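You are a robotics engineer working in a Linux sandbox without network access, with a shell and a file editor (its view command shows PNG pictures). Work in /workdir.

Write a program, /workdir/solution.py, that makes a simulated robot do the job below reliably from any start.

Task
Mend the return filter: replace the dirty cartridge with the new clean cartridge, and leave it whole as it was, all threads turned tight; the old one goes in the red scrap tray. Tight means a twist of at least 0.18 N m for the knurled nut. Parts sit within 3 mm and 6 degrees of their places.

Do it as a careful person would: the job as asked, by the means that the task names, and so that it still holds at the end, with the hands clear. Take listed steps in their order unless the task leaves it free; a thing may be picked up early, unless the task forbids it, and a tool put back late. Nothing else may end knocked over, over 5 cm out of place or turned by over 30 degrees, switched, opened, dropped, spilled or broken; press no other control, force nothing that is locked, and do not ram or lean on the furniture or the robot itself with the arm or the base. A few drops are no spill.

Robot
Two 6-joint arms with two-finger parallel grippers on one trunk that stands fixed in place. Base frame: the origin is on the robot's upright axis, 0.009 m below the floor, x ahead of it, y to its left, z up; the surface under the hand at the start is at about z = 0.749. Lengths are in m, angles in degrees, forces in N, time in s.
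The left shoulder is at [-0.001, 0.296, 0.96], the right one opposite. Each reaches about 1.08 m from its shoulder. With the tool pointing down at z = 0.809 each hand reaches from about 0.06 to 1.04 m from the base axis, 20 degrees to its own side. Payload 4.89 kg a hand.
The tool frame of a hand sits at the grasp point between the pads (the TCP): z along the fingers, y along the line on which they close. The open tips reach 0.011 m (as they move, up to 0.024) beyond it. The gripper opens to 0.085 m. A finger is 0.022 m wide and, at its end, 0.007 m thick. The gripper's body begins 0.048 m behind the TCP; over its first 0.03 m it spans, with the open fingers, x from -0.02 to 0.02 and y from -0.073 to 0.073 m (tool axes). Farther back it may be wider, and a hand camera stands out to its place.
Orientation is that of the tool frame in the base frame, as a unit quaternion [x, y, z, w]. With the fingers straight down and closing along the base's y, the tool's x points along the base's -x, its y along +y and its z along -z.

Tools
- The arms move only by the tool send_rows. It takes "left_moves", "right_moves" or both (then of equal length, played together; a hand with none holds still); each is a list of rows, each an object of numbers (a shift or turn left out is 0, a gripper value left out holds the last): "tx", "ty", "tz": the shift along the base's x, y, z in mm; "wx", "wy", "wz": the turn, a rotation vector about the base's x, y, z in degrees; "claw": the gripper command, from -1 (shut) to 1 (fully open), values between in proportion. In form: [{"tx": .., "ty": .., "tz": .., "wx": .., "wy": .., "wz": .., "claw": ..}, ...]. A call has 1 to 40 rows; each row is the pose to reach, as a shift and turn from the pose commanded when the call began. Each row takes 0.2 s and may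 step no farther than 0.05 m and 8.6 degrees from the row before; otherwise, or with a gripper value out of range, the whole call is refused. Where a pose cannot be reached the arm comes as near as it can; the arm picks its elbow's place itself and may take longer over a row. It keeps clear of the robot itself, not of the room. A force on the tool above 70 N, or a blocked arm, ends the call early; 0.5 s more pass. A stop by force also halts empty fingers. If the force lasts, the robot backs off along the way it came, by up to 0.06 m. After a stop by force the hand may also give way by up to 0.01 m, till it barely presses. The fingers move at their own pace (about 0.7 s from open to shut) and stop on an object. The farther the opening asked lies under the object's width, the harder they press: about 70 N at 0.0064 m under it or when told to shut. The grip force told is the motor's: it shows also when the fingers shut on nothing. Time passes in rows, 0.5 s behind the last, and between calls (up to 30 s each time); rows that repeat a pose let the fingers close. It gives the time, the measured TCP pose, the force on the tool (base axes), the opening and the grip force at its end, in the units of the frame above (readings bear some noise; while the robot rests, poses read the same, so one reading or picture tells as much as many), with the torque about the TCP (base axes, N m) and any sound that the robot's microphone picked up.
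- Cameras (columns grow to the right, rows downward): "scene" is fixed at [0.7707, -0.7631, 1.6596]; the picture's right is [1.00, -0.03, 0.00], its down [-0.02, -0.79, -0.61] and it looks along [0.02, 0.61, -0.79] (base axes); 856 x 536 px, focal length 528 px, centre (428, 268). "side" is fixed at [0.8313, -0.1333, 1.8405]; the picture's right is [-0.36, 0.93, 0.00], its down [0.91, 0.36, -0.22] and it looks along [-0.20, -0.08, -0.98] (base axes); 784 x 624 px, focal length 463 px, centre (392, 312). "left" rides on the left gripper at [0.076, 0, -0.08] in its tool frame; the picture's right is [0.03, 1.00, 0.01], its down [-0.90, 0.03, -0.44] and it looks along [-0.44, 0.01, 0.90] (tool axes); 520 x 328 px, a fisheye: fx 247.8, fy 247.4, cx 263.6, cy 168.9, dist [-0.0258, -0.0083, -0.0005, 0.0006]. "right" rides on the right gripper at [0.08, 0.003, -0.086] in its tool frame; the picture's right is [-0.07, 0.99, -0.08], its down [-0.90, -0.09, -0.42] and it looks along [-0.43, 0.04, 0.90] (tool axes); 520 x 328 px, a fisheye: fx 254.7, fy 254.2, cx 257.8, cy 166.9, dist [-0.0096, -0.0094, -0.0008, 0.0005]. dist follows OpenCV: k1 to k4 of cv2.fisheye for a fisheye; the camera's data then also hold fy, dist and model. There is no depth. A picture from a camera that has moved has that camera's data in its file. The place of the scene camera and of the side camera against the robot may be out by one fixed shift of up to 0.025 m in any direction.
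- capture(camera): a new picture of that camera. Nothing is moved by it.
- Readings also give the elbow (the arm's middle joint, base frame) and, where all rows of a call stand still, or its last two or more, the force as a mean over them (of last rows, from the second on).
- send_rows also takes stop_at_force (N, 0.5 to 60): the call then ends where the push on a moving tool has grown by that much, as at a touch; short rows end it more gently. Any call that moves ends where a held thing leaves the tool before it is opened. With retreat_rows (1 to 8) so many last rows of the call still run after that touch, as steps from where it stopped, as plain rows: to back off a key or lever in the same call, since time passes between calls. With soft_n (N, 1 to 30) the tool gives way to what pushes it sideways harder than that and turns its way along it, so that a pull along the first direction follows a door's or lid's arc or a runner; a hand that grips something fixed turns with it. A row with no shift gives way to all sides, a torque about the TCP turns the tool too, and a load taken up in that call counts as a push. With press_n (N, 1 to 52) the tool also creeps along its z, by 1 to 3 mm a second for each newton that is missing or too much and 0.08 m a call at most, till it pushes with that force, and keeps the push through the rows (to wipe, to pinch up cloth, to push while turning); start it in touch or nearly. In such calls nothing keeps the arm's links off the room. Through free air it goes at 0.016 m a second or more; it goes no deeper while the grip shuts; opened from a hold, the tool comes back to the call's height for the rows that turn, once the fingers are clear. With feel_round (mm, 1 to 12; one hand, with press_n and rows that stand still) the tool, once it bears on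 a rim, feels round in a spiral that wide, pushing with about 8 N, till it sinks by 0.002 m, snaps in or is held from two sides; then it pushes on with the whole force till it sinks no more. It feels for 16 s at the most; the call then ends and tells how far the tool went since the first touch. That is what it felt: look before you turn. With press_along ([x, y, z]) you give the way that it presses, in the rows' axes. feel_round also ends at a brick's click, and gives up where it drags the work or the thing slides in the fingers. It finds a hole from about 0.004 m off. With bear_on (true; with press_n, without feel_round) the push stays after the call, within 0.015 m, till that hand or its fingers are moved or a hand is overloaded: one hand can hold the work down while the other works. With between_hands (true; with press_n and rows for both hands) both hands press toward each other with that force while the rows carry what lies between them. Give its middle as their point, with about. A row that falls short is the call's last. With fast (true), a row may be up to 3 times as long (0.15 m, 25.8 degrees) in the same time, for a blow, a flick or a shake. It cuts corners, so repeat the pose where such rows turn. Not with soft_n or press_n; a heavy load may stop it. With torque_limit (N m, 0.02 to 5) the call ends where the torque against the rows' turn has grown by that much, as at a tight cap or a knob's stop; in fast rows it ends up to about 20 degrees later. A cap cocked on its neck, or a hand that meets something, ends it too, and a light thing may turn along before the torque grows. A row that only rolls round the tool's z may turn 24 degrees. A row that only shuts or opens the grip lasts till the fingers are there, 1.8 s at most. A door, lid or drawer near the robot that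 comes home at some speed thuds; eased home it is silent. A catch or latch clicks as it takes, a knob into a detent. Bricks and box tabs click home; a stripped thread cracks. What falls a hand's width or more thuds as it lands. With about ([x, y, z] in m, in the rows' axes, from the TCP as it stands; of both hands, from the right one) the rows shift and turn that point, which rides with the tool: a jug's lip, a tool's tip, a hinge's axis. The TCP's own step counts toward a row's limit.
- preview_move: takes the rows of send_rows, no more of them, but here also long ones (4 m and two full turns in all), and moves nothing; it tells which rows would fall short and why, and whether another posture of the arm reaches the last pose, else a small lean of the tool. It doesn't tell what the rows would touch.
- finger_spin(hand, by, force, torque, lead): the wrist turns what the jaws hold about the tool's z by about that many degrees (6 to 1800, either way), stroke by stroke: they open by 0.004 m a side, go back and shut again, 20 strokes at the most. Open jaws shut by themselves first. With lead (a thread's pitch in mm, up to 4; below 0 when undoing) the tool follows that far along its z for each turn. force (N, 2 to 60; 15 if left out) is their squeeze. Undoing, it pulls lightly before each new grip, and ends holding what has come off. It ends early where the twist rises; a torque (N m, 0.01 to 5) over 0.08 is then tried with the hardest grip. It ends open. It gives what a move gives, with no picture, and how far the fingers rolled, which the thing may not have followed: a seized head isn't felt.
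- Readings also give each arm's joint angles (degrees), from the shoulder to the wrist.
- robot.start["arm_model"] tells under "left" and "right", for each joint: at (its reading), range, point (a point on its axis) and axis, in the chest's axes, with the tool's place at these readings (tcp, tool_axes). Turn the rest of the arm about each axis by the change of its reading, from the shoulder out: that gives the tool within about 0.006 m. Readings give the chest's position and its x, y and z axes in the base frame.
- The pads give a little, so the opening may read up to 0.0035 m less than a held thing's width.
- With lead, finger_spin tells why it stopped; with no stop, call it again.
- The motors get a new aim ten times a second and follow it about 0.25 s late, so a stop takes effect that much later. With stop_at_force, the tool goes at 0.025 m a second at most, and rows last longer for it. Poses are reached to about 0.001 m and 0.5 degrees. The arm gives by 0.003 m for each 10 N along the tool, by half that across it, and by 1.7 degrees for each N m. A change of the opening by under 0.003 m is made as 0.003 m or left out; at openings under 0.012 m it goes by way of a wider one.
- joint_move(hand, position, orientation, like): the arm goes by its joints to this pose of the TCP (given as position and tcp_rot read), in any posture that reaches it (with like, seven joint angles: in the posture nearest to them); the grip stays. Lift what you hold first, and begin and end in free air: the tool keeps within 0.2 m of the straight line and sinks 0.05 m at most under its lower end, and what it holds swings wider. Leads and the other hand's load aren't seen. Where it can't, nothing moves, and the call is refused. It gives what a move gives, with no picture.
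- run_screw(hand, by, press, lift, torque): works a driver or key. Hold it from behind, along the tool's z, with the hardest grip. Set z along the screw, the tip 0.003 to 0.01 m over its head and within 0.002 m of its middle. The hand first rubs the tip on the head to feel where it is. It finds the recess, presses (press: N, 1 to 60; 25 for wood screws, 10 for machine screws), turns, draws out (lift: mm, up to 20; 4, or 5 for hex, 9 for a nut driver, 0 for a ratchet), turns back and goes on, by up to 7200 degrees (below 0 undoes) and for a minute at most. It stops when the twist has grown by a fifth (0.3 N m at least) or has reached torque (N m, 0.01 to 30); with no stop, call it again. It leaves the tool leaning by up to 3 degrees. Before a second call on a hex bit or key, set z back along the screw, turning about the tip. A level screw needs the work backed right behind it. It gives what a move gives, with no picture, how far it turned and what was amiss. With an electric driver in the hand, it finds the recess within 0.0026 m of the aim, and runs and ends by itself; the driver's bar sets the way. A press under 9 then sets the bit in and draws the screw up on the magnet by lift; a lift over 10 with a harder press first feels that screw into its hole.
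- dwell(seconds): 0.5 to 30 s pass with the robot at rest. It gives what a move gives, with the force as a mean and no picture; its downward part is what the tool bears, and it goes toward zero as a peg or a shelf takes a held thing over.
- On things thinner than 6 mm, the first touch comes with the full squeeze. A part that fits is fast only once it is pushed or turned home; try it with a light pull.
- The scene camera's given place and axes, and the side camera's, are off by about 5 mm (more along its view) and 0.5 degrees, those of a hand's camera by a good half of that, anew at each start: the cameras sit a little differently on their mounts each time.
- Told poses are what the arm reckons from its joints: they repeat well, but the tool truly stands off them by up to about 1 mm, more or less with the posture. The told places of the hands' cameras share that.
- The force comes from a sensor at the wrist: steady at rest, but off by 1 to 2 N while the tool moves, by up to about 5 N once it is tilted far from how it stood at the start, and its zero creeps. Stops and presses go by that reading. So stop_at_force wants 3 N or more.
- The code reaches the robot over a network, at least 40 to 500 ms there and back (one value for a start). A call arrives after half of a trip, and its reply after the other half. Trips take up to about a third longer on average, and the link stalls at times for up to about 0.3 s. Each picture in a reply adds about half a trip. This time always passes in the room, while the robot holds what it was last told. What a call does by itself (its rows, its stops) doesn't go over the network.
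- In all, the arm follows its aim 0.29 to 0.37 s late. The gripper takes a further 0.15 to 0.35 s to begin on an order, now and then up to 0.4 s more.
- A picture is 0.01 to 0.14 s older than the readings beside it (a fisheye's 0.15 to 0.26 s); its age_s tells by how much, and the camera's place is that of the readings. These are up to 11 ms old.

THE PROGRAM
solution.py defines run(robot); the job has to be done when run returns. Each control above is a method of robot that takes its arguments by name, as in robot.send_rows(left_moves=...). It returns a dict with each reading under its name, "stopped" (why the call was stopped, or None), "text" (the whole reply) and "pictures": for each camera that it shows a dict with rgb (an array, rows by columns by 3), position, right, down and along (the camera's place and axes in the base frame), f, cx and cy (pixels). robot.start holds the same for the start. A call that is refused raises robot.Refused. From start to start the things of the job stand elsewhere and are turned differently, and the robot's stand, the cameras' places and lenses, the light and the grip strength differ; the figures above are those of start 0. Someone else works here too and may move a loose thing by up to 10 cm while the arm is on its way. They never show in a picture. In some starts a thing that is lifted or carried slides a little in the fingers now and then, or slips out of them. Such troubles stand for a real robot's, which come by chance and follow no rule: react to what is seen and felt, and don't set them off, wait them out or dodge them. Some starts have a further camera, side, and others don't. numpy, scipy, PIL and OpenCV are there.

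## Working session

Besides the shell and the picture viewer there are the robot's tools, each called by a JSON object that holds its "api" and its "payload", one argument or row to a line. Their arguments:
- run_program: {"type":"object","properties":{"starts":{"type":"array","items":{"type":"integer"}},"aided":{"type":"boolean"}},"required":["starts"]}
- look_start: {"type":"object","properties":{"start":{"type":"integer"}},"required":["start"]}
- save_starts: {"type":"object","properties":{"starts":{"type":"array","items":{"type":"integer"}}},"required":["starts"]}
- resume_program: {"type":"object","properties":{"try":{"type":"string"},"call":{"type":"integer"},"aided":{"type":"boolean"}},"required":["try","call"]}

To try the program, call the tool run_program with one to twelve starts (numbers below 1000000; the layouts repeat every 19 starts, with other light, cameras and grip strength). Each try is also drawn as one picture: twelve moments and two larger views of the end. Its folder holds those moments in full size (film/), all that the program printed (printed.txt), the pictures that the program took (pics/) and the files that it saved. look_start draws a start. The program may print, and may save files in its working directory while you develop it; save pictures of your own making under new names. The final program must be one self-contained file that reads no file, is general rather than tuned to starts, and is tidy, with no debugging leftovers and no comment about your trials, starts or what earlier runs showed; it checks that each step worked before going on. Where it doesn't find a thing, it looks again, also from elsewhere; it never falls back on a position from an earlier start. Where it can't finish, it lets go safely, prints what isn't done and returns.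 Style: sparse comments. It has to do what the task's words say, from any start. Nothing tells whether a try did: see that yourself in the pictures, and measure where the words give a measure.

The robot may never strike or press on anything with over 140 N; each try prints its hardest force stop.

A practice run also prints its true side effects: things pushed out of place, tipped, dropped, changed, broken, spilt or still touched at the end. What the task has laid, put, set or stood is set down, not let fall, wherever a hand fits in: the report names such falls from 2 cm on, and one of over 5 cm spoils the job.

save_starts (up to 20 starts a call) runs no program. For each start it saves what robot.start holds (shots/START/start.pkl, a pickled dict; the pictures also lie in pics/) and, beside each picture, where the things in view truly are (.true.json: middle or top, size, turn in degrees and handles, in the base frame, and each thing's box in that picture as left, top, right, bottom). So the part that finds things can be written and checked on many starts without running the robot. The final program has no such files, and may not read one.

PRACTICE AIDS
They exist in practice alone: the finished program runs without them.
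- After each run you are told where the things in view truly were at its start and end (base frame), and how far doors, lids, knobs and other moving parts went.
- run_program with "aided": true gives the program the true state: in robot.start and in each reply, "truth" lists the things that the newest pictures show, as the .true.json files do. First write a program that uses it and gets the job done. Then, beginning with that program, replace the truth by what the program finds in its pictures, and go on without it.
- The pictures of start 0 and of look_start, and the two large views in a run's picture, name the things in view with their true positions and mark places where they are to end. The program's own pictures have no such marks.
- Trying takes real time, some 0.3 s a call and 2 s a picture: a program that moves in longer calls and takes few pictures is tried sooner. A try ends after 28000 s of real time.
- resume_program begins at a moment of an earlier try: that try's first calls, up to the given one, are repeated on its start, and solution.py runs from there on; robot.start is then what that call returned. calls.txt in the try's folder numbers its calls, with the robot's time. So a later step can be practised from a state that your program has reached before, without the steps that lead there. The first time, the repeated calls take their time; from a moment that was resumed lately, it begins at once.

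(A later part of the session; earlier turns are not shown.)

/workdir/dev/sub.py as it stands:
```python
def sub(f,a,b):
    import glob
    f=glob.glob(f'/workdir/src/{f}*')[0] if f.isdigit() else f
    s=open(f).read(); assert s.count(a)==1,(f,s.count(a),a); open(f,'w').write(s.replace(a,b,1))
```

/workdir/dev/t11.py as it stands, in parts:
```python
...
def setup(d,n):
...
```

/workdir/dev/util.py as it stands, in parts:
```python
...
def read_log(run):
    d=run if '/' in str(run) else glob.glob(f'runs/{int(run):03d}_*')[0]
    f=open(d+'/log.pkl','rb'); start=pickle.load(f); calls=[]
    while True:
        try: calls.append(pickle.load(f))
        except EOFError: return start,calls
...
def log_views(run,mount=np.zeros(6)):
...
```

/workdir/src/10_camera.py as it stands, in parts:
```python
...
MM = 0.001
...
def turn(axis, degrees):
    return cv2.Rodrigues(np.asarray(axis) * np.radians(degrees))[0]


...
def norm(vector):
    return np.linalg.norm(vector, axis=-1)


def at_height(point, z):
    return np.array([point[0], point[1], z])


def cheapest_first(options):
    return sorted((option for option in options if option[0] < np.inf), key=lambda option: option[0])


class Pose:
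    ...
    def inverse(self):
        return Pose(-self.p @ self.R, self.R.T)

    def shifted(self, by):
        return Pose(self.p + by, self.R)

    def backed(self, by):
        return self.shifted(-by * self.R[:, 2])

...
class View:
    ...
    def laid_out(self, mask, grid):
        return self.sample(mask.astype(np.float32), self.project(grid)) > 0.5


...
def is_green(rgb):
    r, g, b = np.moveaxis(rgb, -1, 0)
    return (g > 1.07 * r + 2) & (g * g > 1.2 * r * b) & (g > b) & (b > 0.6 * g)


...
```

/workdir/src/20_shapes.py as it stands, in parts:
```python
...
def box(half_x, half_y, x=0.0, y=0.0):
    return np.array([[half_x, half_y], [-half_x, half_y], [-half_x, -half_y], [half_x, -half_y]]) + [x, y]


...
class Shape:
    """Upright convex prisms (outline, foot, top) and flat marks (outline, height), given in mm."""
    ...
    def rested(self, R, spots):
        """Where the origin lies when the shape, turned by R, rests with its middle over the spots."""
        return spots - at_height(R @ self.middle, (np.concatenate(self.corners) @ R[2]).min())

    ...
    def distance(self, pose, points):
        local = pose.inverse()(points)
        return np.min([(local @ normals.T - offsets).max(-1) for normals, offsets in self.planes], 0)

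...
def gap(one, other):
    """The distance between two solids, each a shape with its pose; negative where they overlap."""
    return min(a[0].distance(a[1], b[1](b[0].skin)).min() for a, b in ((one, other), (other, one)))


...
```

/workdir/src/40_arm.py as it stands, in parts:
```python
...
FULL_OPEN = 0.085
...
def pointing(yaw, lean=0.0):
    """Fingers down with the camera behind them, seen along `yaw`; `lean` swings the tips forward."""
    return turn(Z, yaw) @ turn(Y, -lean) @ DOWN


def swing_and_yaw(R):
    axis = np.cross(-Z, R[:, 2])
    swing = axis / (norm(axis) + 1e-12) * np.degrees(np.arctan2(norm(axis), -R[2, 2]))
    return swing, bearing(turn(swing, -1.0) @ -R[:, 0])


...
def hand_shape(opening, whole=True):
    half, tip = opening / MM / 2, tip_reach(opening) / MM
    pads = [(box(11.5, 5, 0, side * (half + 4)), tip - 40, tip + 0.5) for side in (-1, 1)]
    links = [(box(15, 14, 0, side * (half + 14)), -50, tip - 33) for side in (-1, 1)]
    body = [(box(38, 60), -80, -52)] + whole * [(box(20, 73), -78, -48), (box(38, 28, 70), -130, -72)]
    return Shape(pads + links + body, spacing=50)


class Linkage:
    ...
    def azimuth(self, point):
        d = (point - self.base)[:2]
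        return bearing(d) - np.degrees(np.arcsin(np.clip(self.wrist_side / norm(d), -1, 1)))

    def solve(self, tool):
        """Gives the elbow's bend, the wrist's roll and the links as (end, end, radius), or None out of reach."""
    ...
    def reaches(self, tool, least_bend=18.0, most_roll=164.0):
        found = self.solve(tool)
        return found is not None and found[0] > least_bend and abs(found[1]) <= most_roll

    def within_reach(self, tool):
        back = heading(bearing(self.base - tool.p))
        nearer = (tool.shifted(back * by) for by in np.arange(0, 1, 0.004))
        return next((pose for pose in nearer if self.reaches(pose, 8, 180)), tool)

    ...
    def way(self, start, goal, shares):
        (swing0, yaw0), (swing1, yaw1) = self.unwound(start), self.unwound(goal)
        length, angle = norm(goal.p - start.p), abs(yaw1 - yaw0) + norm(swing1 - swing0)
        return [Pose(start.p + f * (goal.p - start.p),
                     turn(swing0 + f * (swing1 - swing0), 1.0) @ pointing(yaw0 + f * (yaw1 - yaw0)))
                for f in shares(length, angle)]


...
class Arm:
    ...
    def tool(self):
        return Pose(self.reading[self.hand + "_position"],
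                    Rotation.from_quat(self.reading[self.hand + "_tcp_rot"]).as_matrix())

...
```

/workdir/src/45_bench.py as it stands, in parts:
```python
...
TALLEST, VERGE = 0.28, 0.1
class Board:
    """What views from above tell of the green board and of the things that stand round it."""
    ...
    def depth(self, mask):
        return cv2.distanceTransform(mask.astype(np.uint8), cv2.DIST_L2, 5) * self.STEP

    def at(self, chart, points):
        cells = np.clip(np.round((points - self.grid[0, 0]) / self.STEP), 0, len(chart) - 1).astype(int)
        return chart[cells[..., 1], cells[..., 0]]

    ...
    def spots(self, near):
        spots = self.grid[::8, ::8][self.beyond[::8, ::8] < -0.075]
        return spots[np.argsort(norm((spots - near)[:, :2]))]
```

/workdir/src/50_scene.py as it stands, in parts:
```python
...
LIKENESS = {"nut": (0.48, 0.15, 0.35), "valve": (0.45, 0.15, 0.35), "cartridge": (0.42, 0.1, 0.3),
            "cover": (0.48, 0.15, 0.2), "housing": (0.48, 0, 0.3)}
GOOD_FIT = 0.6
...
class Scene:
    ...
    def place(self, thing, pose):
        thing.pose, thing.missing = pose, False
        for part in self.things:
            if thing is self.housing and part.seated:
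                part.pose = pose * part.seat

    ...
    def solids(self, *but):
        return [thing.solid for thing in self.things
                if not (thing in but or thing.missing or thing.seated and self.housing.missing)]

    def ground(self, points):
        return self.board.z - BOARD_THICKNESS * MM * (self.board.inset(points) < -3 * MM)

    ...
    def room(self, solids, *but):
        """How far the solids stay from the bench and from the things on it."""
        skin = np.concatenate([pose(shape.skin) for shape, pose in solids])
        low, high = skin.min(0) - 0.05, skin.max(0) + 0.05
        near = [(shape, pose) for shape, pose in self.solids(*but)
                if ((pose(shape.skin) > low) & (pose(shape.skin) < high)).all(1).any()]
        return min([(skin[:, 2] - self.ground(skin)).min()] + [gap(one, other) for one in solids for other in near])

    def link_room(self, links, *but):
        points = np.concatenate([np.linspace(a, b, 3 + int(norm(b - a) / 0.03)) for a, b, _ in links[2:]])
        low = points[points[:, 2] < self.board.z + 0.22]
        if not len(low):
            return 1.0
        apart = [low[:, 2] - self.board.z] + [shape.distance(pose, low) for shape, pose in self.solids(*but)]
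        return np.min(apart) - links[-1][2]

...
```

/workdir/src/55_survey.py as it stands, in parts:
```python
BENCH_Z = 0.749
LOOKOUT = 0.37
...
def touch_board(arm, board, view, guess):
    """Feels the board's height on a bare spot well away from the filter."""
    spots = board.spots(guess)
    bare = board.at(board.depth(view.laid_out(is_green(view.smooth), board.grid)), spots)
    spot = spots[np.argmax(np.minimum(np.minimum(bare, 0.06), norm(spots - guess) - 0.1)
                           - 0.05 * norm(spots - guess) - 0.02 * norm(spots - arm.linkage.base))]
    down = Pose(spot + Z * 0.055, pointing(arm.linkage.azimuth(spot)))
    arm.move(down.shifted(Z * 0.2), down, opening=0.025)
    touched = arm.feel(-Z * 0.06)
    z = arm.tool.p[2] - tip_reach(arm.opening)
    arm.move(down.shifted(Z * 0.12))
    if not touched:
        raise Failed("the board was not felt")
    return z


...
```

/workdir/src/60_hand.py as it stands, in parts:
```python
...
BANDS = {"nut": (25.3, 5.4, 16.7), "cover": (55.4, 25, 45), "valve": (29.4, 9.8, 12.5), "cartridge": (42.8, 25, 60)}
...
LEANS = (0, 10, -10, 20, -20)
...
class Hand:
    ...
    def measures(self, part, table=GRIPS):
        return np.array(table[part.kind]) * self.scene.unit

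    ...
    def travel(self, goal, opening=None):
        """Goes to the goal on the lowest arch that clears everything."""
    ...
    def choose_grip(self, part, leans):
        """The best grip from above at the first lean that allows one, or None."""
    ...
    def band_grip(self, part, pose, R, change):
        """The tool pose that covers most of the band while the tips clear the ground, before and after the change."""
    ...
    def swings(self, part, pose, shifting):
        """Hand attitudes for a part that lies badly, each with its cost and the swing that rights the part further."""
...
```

View /workdir/runs/016_start30/film.png

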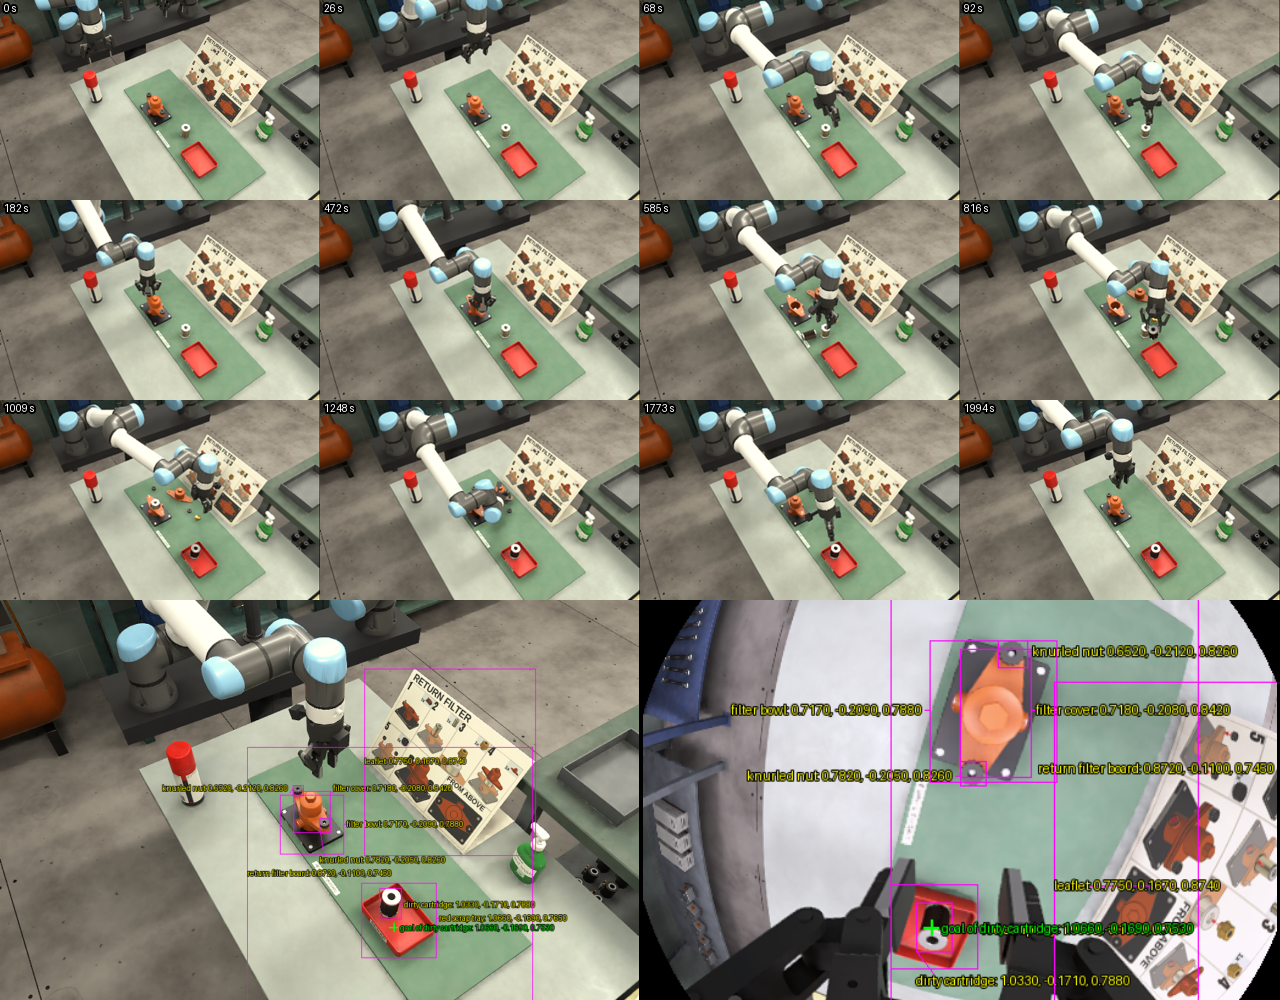

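```bash
cd /workdir
cat dev/sub.py; cat dev/t11.py | head -70; cat dev/t11.sh; ls runs/016_start17; tail -5 runs/016_start17/dbg.txt | cut -c1-200; grep -n "solve(" src/*.py
```

```text
def sub(f,a,b):
    import glob
    f=glob.glob(f'/workdir/src/{f}*')[0] if f.isdigit() else f
    s=open(f).read(); assert s.count(a)==1,(f,s.count(a),a); open(f,'w').write(s.replace(a,b,1))
from util import *
from util import _S
import time
class Fake:
    class Refused(Exception): pass
    def __init__(s,start): s.start=start; s.r=dict(start); s.w=0.03
    def send_rows(s,**k):
        h='left' if 'left_moves' in k else 'right'; rows=k[h+'_moves']; prev=np.zeros(6)
        assert len(rows)<=40
        for r in rows:
            v=np.array([r[x] for x in ROW_KEYS]); assert norm(v[:3]-prev[:3])<50
            d=norm(rotvec(turn(v[3:],1)@turn(prev[3:],1).T)); assert d<8.6 or 'press_n' in k,d
            prev=v
        r=dict(s.r); r[h+'_position']=np.array(r[h+'_position'])+v[:3]*MM
        r[h+'_tcp_rot']=Rotation.from_matrix(turn(v[3:],1)@Rotation.from_quat(r[h+'_tcp_rot']).as_matrix()).as_quat()
        if 'claw' in rows[-1]: r[h+'_gripper_width']=max((rows[-1]['claw']+1)/2*.085,s.w)
        r['stopped']=None; r['text']=''; s.r=r; _S.n+=1; return r
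def setup(d,n):
    st,scene=dbg_restore(d,n); start=pickle.load(open(d+'/log.pkl','rb')); f=Fake(start)
    arm=Arm(f,st['hand']); arm.look=lambda:None; hand=Hand(arm,scene)
    hand.regard=lambda p:None; hand.regard_held=lambda v:None; hand.expect=lambda t,v:None
    def find(p,views=()): p.missing=False
    hand.find=find
    rr=hand.reach_round
    def r2(part,grip,width): f.w=width; return rr(part,grip,width)
    hand.reach_round=r2
    return hand,scene
if __name__=='__main__':
    rng=np.random.default_rng(int(sys.argv[1]))
    for d,n in (('runs/013_start2',114),('runs/013_start11',124),('runs/013_start4',113)):
      ns=sorted(int(f.split('state')[1][:-4]) for f in glob.glob(d+'/state*')); n=ns[5]
      for name,tilt in (('near nut',180),('near nut',90),('bypass valve',101),('bypass valve',54),('bypass valve',180),('clean cartridge',90),('cover',95)):
        hand,scene=setup(d,n); p=scene[name]
        while True:
            R=turn(Z,rng.uniform(0,360))@turn(X,tilt); uv=[rng.uniform(-.15,.25),rng.uniform(-.1,.25),0]; spot=scene.housing.pose(uv); spot[2]=scene.ground(spot)
            if abs(uv[0])<.07 and abs(uv[1])<.05: spot[2]+=.0107
            p.pose=Pose(p.shape.rested(R,spot),R)
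            if min(gap(p.solid,o) for o in scene.solids(p))>-0.0005: break
        print('==',d,name,tilt,np.round(uv,3),round(bearing(R[:,2]))); t0=time.time(); _S.n=0
        try: hand.pick(p,(0,) if p.kind=='nut' else LEANS)
        except (Failed,Setback) as e: print('FAILED',e)
        print('time',round(time.time()-t0,1))
timeout 550 python3 t11.py $1 2>&1 | grep -v " take \(near\|byp\|cle\|cov\)" | sed -E 's/\[[^]]*\] \(array\(\[ *([-0-9]+)[^,]*, *([-0-9]+).*risk (.*)/(\1,\2;\3)/; s/^#[0-9]+ //; s/(r)ound [a-z ]+|(l)owered [a-z ]+/\1\2/; s/regrasp/|/' | tr '\n' ' ' | sed 's/== runs.013_/\n/g'
board.pkl
calls.txt
dbg.txt
film
film.png
log.pkl
pics
printed.txt
solution.py
state106.pkl
state119.pkl
state153.pkl
state25.pkl
state260.pkl
state275.pkl
state284.pkl
state57.pkl
state77.pkl
state92.pkl
#291 rise 4.495
#291 plausible3 bypass valve [0.7568 -0.1720 0.8380] yaw -74.9 tilt 0 0.1143 [0 0.0036] | err [-52.2 -11.   68. ] true yaw -34.0 tilt 0
#300 fits 0:0.73 0:0.73 0:0.73 180:0.50 180:0.49 180:0.47 54:0.47 54:0.46 54:0.46 101:0.39 101:0.38 101:0.33
#300 free bypass valve [0.8088 -0.1613 0.7691] yaw 24.6 tilt 1 0.7694 | err [-0.2 -0.3 -0.9] true yaw -34.0 tilt 0
#300 plausible3 bypass valve [0.8087 -0.1613 0.7676] yaw 22.7 tilt 0 0.7325 [0.3 0.0012] | err [-0.3 -0.3 -2.4] true yaw -34.0 tilt 0
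src/30_fit.py:47:            x = np.linalg.solve(J.T @ (J * w[:, None]) + 0.3 * np.eye(count), J.T @ (w * offsets))
src/40_arm.py:50:    def solve(self, tool):
src/40_arm.py:78:        found = self.solve(tool)
src/60_hand.py:32:        return self.scene.board.risk(self.linkage.solve(tool)[2])
src/60_hand.py:38:        solids, posture = [(hand_shape(round(opening, 3)), tool)], self.linkage.solve(tool)
src/70_job.py:102:            posture = self.arm.linkage.solve(self.hand.tool_for(self.scene.seat(part).turned(yaw)))
```

```bash
cd /workdir/dev; cat > e1.py <<'EOF'
from sub import sub
sub('40','''ROW_KEYS = ("tx", "ty", "tz", "wx", "wy", "wz")''','''LINK_RADIUS = 0.044
ROW_KEYS = ("tx", "ty", "tz", "wx", "wy", "wz")''')
sub('40','''        self.upper_side, self.fore_side, self.wrist_side = (point[[1, 3, 5]] - point[0]) @ across
''','''        self.fore_side, self.wrist_side = (point[[3, 5]] - point[0]) @ across
''')
sub('40','''"""Gives the elbow's bend, the wrist's roll and the links as (end, end, radius), or None out of reach."""''','''"""Gives the elbow's bend, the wrist's roll and points along forearm and wrist, or None out of reach."""''')
sub('40','''        cap = across * np.sign(self.wrist_side) * 0.02
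        links = [(self.base + across * self.upper_side, elbow + across * self.upper_side, 0.055),
                 (elbow + across * self.upper_side + cap, elbow - cap, 0.06),
                 (elbow + across * self.fore_side, outer, 0.042), (outer - cap, inner, 0.044),
                 (inner - 0.025 * knuckle, wrist, 0.044), (wrist, tool.p - 0.09 * along, 0.044)]
        roll = np.degrees(np.arctan2(-tool.R[:, 1] @ knuckle, -tool.R[:, 0] @ knuckle))
        return np.degrees(bend), roll, links
''','''        links = [(elbow + across * self.fore_side, outer), (outer - 0.04 * np.sign(self.wrist_side) * across, inner),
                 (inner - 0.025 * knuckle, wrist + 0.01 * knuckle), (wrist - 0.02 * along, tool.p - 0.09 * along)]
        roll = np.degrees(np.arctan2(-tool.R[:, 1] @ knuckle, -tool.R[:, 0] @ knuckle))
        return np.degrees(bend), roll, np.concatenate([np.linspace(a, b, 12) for a, b in links])
''')
sub('45','''    def risk(self, links):
        """Grows as the arm nears the things seen beside the board, or the space where unseen ones may stand."""
        total, shares = np.zeros(2), np.linspace(0, 1, 14)[:, None]
        for a, b, radius in links[2:]:
            points = a + shares * (b - a)
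            inset, height = self.inset(points), points[:, 2] - self.z
            aside, above = np.array([self.at(self.to_clutter, points) - 0.015, inset + VERGE]), height - TALLEST
            apart = np.where(aside > 0, np.hypot(aside, np.maximum(above, 0)), above)
            apart = np.maximum(apart, (height * VERGE + inset * TALLEST) / np.hypot(VERGE, TALLEST))
            total = np.maximum(total, radius + 0.03 - apart.min(1))
        return total[0] + 0.022 * np.tanh(total[1] / 0.055)
''','''    def risk(self, points):
        """Grows as the arm nears the things seen beside the board, or the space where unseen ones may stand."""
        inset, height = self.inset(points), points[:, 2] - self.z
        aside, above = np.array([self.at(self.to_clutter, points) - 0.015, inset + VERGE]), height - TALLEST
        apart = np.where(aside > 0, np.hypot(aside, np.maximum(above, 0)), above)
        apart = np.maximum(apart, (height * VERGE + inset * TALLEST) / np.hypot(VERGE, TALLEST))
        seen, unseen = np.maximum(LINK_RADIUS + 0.03 - apart.min(1), 0)
        return seen + 0.022 * np.tanh(unseen / 0.055)
''')
sub('50','''    def link_room(self, links, *but):
        points = np.concatenate([np.linspace(a, b, 3 + int(norm(b - a) / 0.03)) for a, b, _ in links[2:]])
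''','''    def link_room(self, points, *but):
''')
sub('50','''        return np.min(apart) - links[-1][2]''','''        return np.min(apart) - LINK_RADIUS - 5 * MM''')
sub('50','''        edges += 0.1 * (self.board.inset(pose.p) < -0.03)
''','''        edges += 0.1 * (self.board.inset(pose.p) < -0.03)
        green += 0.35 * (len(views) == 1)
''')
sub('50','''GOOD_FIT = 0.6
''','')
sub('60','''        return self.scene.board.risk(self.linkage.solve(tool)[2])
''','''        return self.exposure(tool)
''')
sub('60','''    def risk(self, tool):
        """The danger from things beside the board; infinite where the arm cannot work."""
''','''    def exposure(self, tool):
        """The danger from things beside the board."""
        posture, hand = self.linkage.solve(tool), tool([[0.07, 0, -0.1], [0, 0.03, -0.02], [0, -0.03, -0.02]])
        return self.scene.board.risk(np.r_[posture[2], hand] if posture else hand)

    def risk(self, tool):
''')
sub('60','''        wide = max(opening or 0, self.arm.opening)
''','''        wide = max(opening or 0, self.arm.opening)
        bearable = max(0.02, self.exposure(self.arm.tool), self.exposure(goal)) + 0.002
''')
sub('60','''                if way[i].p[2] > floor and self.room(way[i], wide) > 0.014:''','''                if way[i].p[2] > floor and self.exposure(way[i]) < bearable and self.room(way[i], wide) > 0.014:''')
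sub('60','''        while 0.04 < self.risk(goal) < np.inf and goal.p[2] < self.scene.board.z + LOOKOUT:''','''        bearable = 0.03 if self.scene.board.inset(spot) > -VERGE else 0.01
        while self.exposure(goal) > bearable and goal.p[2] < self.scene.board.z + LOOKOUT:''')
sub('60','''            if most > GOOD_FIT:''','''            if most > LIKENESS.get(thing.kind, [0])[0] + 0.12:''')
sub('60','''max(sunk[1] + 0.2, GOOD_FIT)''','''max(sunk[1] + 0.2, 0.6)''')
EOF
python3 e1.py
cat > t22.py <<'EOF'
# exposure along logged runs + true clearance to clutter boxes
from t11 import *
import glob
for d in sorted(glob.glob(sys.argv[1])):
    ns=sorted(int(f.split('state')[1][:-4]) for f in glob.glob(d+'/state*'))
    hand,scene=setup(d,ns[-1]); start,calls=read_log(d); h=hand.arm.hand
    cl={}
    for name,k,r,where in calls[:40]:
        for t in (r.get('truth') or []) if not isinstance(r,str) else []:
            if 'centre' in t and not any(s in t['name'] for s in ('cartridge','nut','filter','valve','tray')): cl.setdefault(t['name'],t)
    sol={n:(Shape([(box(t['size'][0]*500,t['size'][1]*500),0,t['size'][2]*1000)],spacing=50),Pose(np.array(t['centre'])-Z*t['size'][2]/2,turn(Z,t['yaw']))) for n,t in cl.items() if 'leaflet' not in n}
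    rows=[]
    for n,(name,k,r,where) in enumerate(calls,1):
        if isinstance(r,str) or name=='capture': continue
        t=Pose(r[h+'_position'],Rotation.from_quat(r[h+'_tcp_rot']).as_matrix()); p=hand.linkage.solve(t)
        if not p: continue
        pts=np.r_[p[2],t([[0.07, 0, -0.1], [0, 0.03, -0.02], [0, -0.03, -0.02]])]
        c=min([(s.distance(q,pts).min()-0.04,nm) for nm,(s,q) in sol.items()]+[(1,'')])
        w=[x for x in where.split('/') if x not in('move','send','order','_dropping_send','run','attempt','travel','feel','')]
        rows.append((c[0],hand.exposure(t),n,c[1][:9],'/'.join(w[:1]+w[-1:])))
    a=min(rows); b=max(rows,key=lambda r:r[1])
    print(d[5:],'minclear %.3f exp %.3f #%d %s %s'%a,'| maxexp: clear %.3f exp %.3f #%d %s %s'%b)
EOF
python3 t22.py 'runs/01[4-6]*'
```

```text
014_start1 minclear 0.088 exp 0.045 #140 water jug scrap/grip | maxexp: clear 0.088 exp 0.045 #139 water jug scrap/lower
014_start11 minclear 0.046 exp 0.017 #108 motor oil scrap/settle | maxexp: clear 0.046 exp 0.017 #108 motor oil scrap/settle
014_start4 minclear 0.061 exp 0.000 #148 soap disp scrap/lower | maxexp: clear 0.121 exp 0.020 #91 soap disp lay_aside/lower
014_start5 minclear 0.094 exp 0.012 #143 motor oil fit/grip | maxexp: clear 0.103 exp 0.019 #135 motor oil scrap/lower
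015_start12 minclear 0.035 exp 0.087 #284 spray can find/look_at | maxexp: clear 0.123 exp 0.137 #198 spray can fit/look_at
015_start13 minclear 0.056 exp 0.000 #419 gear pump fit/look_at | maxexp: clear 0.066 exp 0.024 #211 gear pump fit/reach_round
015_start15 minclear 0.036 exp 0.045 #16 spray can get_ready/touch_board | maxexp: clear 0.036 exp 0.045 #16 spray can get_ready/touch_board
015_start16 minclear 0.021 exp 0.018 #169 motor oil find/look_at | maxexp: clear 0.103 exp 0.071 #148 motor oil find/look_at
015_start17 minclear 0.187 exp 0.000 #52 spray can unscrew/set_down | maxexp: clear 0.517 exp 0.014 #145 spray can scrap/lower
015_start18 minclear 1.000 exp 0.000 #1  get_ready/withdraw | maxexp: clear 1.000 exp 0.024 #197  find/look_at
015_start8 minclear 0.056 exp 0.038 #340 degreaser fit/reach_round | maxexp: clear 0.059 exp 0.038 #342 degreaser fit/settle
015_start9 minclear -0.032 exp 0.104 #273 degreaser fit/look_at | maxexp: clear -0.013 exp 0.104 #187 degreaser find/look_at
016_start13 minclear 0.079 exp 0.012 #282 gear pump screw_on/reach_round | maxexp: clear 0.095 exp 0.022 #253 gear pump fit/let_go
016_start15 minclear 0.070 exp 0.006 #338 two-way r screw_on/reach_round | maxexp: clear 0.115 exp 0.036 #183 soap disp fit/reach_round
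016_start16 minclear 0.039 exp 0.021 #132 motor oil find/look_at | maxexp: clear 0.166 exp 0.109 #431 motor oil screw_on/grip
016_start17 minclear 0.084 exp 0.022 #227 spray can scrap/settle | maxexp: clear 0.086 exp 0.022 #225 spray can scrap/reach_round
016_start23 minclear 0.046 exp 0.000 #65 motor oil find/look_at | maxexp: clear 0.266 exp 0.048 #510 motor oil screw_on/let_go
016_start26 minclear 0.041 exp 0.000 #154 spray can find/look_at | maxexp: clear 0.073 exp 0.065 #1 spray can get_ready/withdraw
016_start29 minclear -0.020 exp 0.091 #248 degreaser find/look_at | maxexp: clear 0.089 exp 0.119 #117 gear pump find/look_at
016_start30 minclear 0.062 exp 0.010 #454 spray can screw_on/reach_round | maxexp: clear 0.181 exp 0.058 #410 spray can fit/reach_round
```

```bash
cd /workdir/dev; cat > e2.py <<'EOF'
from sub import sub
sub('60','''        bearable = 0.03 if self.scene.board.inset(spot) > -VERGE else 0.01
        while self.exposure(goal) > bearable and goal.p[2] < self.scene.board.z + LOOKOUT:
            goal = goal.shifted(Z * 0.02)
        self.travel(goal, FULL_OPEN)
''','''        refuge = at_height(self.scene.board.spots(spot)[0], max(goal.p[2], self.scene.board.z + 0.25))
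        poses = [self.linkage.within_reach(Pose(point, goal.R)) for point in np.linspace(goal.p, refuge, 11)]
        self.travel(next((pose for pose in poses if self.exposure(pose) < 0.016), poses[-1]), FULL_OPEN)
''')
sub('55','''    spots = board.spots(guess)
    bare = board.at(board.depth(view.laid_out(is_green(view.smooth), board.grid)), spots)
    spot = spots[np.argmax(np.minimum(np.minimum(bare, 0.06), norm(spots - guess) - 0.1)
                           - 0.05 * norm(spots - guess) - 0.02 * norm(spots - arm.linkage.base))]
    down = Pose(spot + Z * 0.055, pointing(arm.linkage.azimuth(spot)))
''','''    def cost(tool):
        if not arm.linkage.reaches(tool.shifted(Z * 0.2)):
            return np.inf
        away, links = norm(tool.p - guess), arm.linkage.solve(tool)[2]
        return board.risk(links - Z * 0.04) + 0.05 * away - min(board.at(bare, tool.p), 0.06, away - 0.11)

    bare = board.depth(view.laid_out(is_green(view.smooth), board.grid))
    down = min((Pose(spot + Z * 0.055, pointing(arm.linkage.azimuth(spot))) for spot in board.spots(guess)), key=cost)
''')
EOF
python3 e2.py
cat > t23.py <<'EOF'
from t11 import *
# touch spot check
for d in sorted(glob.glob('runs/01[4-6]*')):
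    start,views=log_views(d); ns=sorted(int(f.split('state')[1][:-4]) for f in glob.glob(d+'/state*'))
    hand,scene=setup(d,ns[1]); arm=hand.arm; high=[v for v in views if 'look_over' in v.where][:6]
    got=[]
    arm.feel=lambda *a,**k: got.append(arm.tool) or True
    guess=at_height(scene.housing.pose.p,BENCH_Z)
    touch_board(arm,Board(high,guess),high[-1],guess)
    t=got[0]; print(d[5:],np.round(scene.housing.pose.inverse()(t.p),3),round(hand.exposure(t.shifted(-Z*0.03)),3),round(hand.room(t,0.025),3))
EOF
python3 t23.py
cat > t24.py <<'EOF'
from t11 import *
hand,scene=setup('runs/016_start17',284); p=scene['bypass valve']
R=turn(Z,22.7); scene.place(p,Pose(np.array([0.8087,-0.1613,0.769])-p.shape.middle,R))
print(scene.housing.pose.inverse()(p.pose.p))
for play in (18,10,6):
    opening=hand.measures(p,BANDS)[0]+play*MM; out=[]
    for cost,R,swing in cheapest_first(hand.swings(p,p.pose,True)):
        tool=hand.band_grip(p,p.pose,R,swing)
        out.append((round(hand.room(tool,opening,p)/MM,1),round(cost,1),np.round(swing_and_yaw(R)[0]),round(swing_and_yaw(R)[1])))
    out.sort(key=lambda o:-o[0]); print(play,out[:4])
EOF
python3 t24.py
```

```text
014_start1 [-0.127  0.167  0.054] 0.0 0.03
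014_start11 [0.078 0.146 0.054] 0.0 0.03
014_start4 [-0.147  0.059  0.062] 0.0 0.021
014_start5 [-0.122  0.119  0.066] 0.003 0.025
015_start12 [-0.115  0.129  0.064] 0.0 0.034
015_start13 [-0.123  0.118  0.063] 0.001 0.039
015_start15 [-0.15   0.12   0.054] 0.005 0.029
015_start16 [-0.141  0.127  0.06 ] 0.0 0.036
015_start17 [-0.127  0.113  0.06 ] 0.004 0.019
015_start18 [-0.129  0.111  0.063] 0.008 0.023
015_start8 [-0.114  0.16   0.057] 0.0 0.033
015_start9 [-0.126  0.114  0.055] 0.007 0.031
016_start13 [-0.123  0.118  0.064] 0.0 0.039
016_start15 [-0.122  0.119  0.054] 0.007 0.029
016_start16 [-0.141  0.127  0.06 ] 0.0 0.02
016_start17 [-0.127  0.113  0.06 ] 0.003 0.019
016_start23 [-0.145  0.08   0.062] 0.0 0.037
016_start26 [-0.16   0.114  0.061] 0.003 0.021
016_start29 [-0.164  0.134  0.053] 0.001 0.029
016_start30 [0.078 0.146 0.055] 0.0 0.031
[0.0289 0.0444 0.0121]
18 [(np.float64(-3.6), np.float64(0.1), array([-3., 13.,  0.]), 15), (np.float64(-4.3), np.float64(0.6), array([-9., 15.,  0.]), -150), (np.float64(-4.6), np.float64(0.0), array([-7., 12.,  0.]), 30), (np.float64(-5.4), np.float64(0.2), array([ 7., 12., -0.]), -30)]
10 [(np.float64(-2.5), np.float64(0.1), array([-3., 13.,  0.]), 15), (np.float64(-4.5), np.float64(0.6), array([-9., 15.,  0.]), -150), (np.float64(-4.7), np.float64(0.0), array([-7., 12.,  0.]), 30), (np.float64(-5.7), np.float64(0.6), array([ 2.,  3., -0.]), -30)]
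6 [(np.float64(-2.1), np.float64(0.1), array([-3., 13.,  0.]), 15), (np.float64(-4.1), np.float64(0.6), array([-9., 15.,  0.]), -150), (np.float64(-4.8), np.float64(0.0), array([-7., 12.,  0.]), 30), (np.float64(-5.3), np.float64(0.9), array([-44.,   0.,   0.]), 90)]
```

```bash
cd /workdir/dev; cat > t24.py <<'EOF'
from t11 import *
from multiprocessing import Pool
def case(seed):
    rng=np.random.default_rng(seed)
    hand,scene=setup('runs/016_start17',284)
    name=['bypass valve','near nut'][seed%2]; p=scene[name]
    if seed==0:
        R=turn(Z,22.7); scene.place(p,Pose(np.array([0.8087,-0.1613,0.769])-p.shape.middle,R))
    else:
        tilt=rng.choice([0,54,101,180] if p.kind=='valve' else [0,90,180])
        while True:
            R=turn(Z,rng.uniform(0,360))@turn(X,tilt); uv=[rng.uniform(-.1,.1),rng.uniform(-.075,.075),0]; spot=scene.housing.pose(uv); spot[2]=scene.ground(spot)
            if abs(uv[0])<.078 and abs(uv[1])<.054: spot[2]+=.0107*scene.size
            scene.place(p,Pose(p.shape.rested(R,spot),R))
            if min(gap(p.solid,o) for o in scene.solids(p))>-0.0005: break
    res=[]
    if p.pose.tilt<20 and hand.choose_grip(p,LEANS if p.kind=='valve' else (0,)): return seed,name,'top'
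    for play,variants in ((None,[(0,0)]),(9,[(0,0)]),(9,[(6,0),(-6,0),(0,5),(6,5),(-6,5)])):
        opening=hand.measures(p,BANDS)[0]+(play*MM if play else hand.measures(p)[2]); ok=0
        for cost,R,swing in cheapest_first(hand.swings(p,p.pose,True)):
            t0=hand.band_grip(p,p.pose,R,swing)
            for x,b in variants:
                tool=t0*Pose([x*MM,0,-b*MM])
                way = [tool, tool.backed(0.02)] + [tool.backed(0.05).shifted(Z * lift) for lift in (0, 0.03, 0.06)]
                if all(hand.room(s,opening,p)>0 for s in way) and gap((hand_shape(opening), tool), p.solid) > 0: ok=1; break
            if ok: break
        res.append(ok)
        if ok: break
    return seed,name,round(p.pose.tilt),np.round(scene.housing.pose.inverse()(p.middle)[:2]/MM),res
with Pool(4) as P:
    for r in P.map(case,range(40)): print(*r)
EOF
timeout 550 python3 t24.py
```

```text
0 bypass valve 0 [29. 44.] [0, 0, 1]
1 near nut 90 [-71.  67.] [1]
2 bypass valve 180 [ 46. -47.] [1]
3 near nut 180 [60. 12.] [1]
4 bypass valve 101 [ 95. -63.] [1]
5 near nut 180 [-90.  75.] [1]
6 bypass valve 54 [ 70. -74.] [0, 0, 1]
7 near nut 180 [ 55. -41.] [1]
8 bypass valve 101 [-36.  43.] [1]
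9 near nut 90 [21. 42.] [0, 0, 1]
10 bypass valve 180 [ 66. -53.] [1]
11 near nut top
12 bypass valve 101 [-62. -48.] [1]
13 near nut 180 [ 62. -36.] [1]
14 bypass valve top
15 near nut 180 [-31. -68.] [1]
16 bypass valve 101 [-96.  56.] [1]
17 near nut 180 [ 47. -73.] [1]
18 bypass valve 180 [ 90. -71.] [1]
19 near nut 90 [-45. -66.] [1]
20 bypass valve 180 [-76.   3.] [1]
21 near nut 0 [ 96. -11.] [1]
22 bypass valve 180 [98. 53.] [1]
23 near nut top
24 bypass valve 54 [48. 48.] [1]
25 near nut 90 [-57. -20.] [1]
26 bypass valve 180 [-32.  69.] [1]
27 near nut top
28 bypass valve 101 [ 53. -70.] [1]
29 near nut 180 [-96. -16.] [1]
30 bypass valve top
31 near nut 90 [-92. -67.] [1]
32 bypass valve 180 [94. 70.] [1]
33 near nut 180 [-28.  38.] [0, 0, 1]
34 bypass valve 0 [-51.  23.] [1]
35 near nut top
36 bypass valve 54 [-51. -54.] [1]
37 near nut top
38 bypass valve 0 [44. 20.] [0, 0, 0]
39 near nut 180 [-73. -29.] [1]
```

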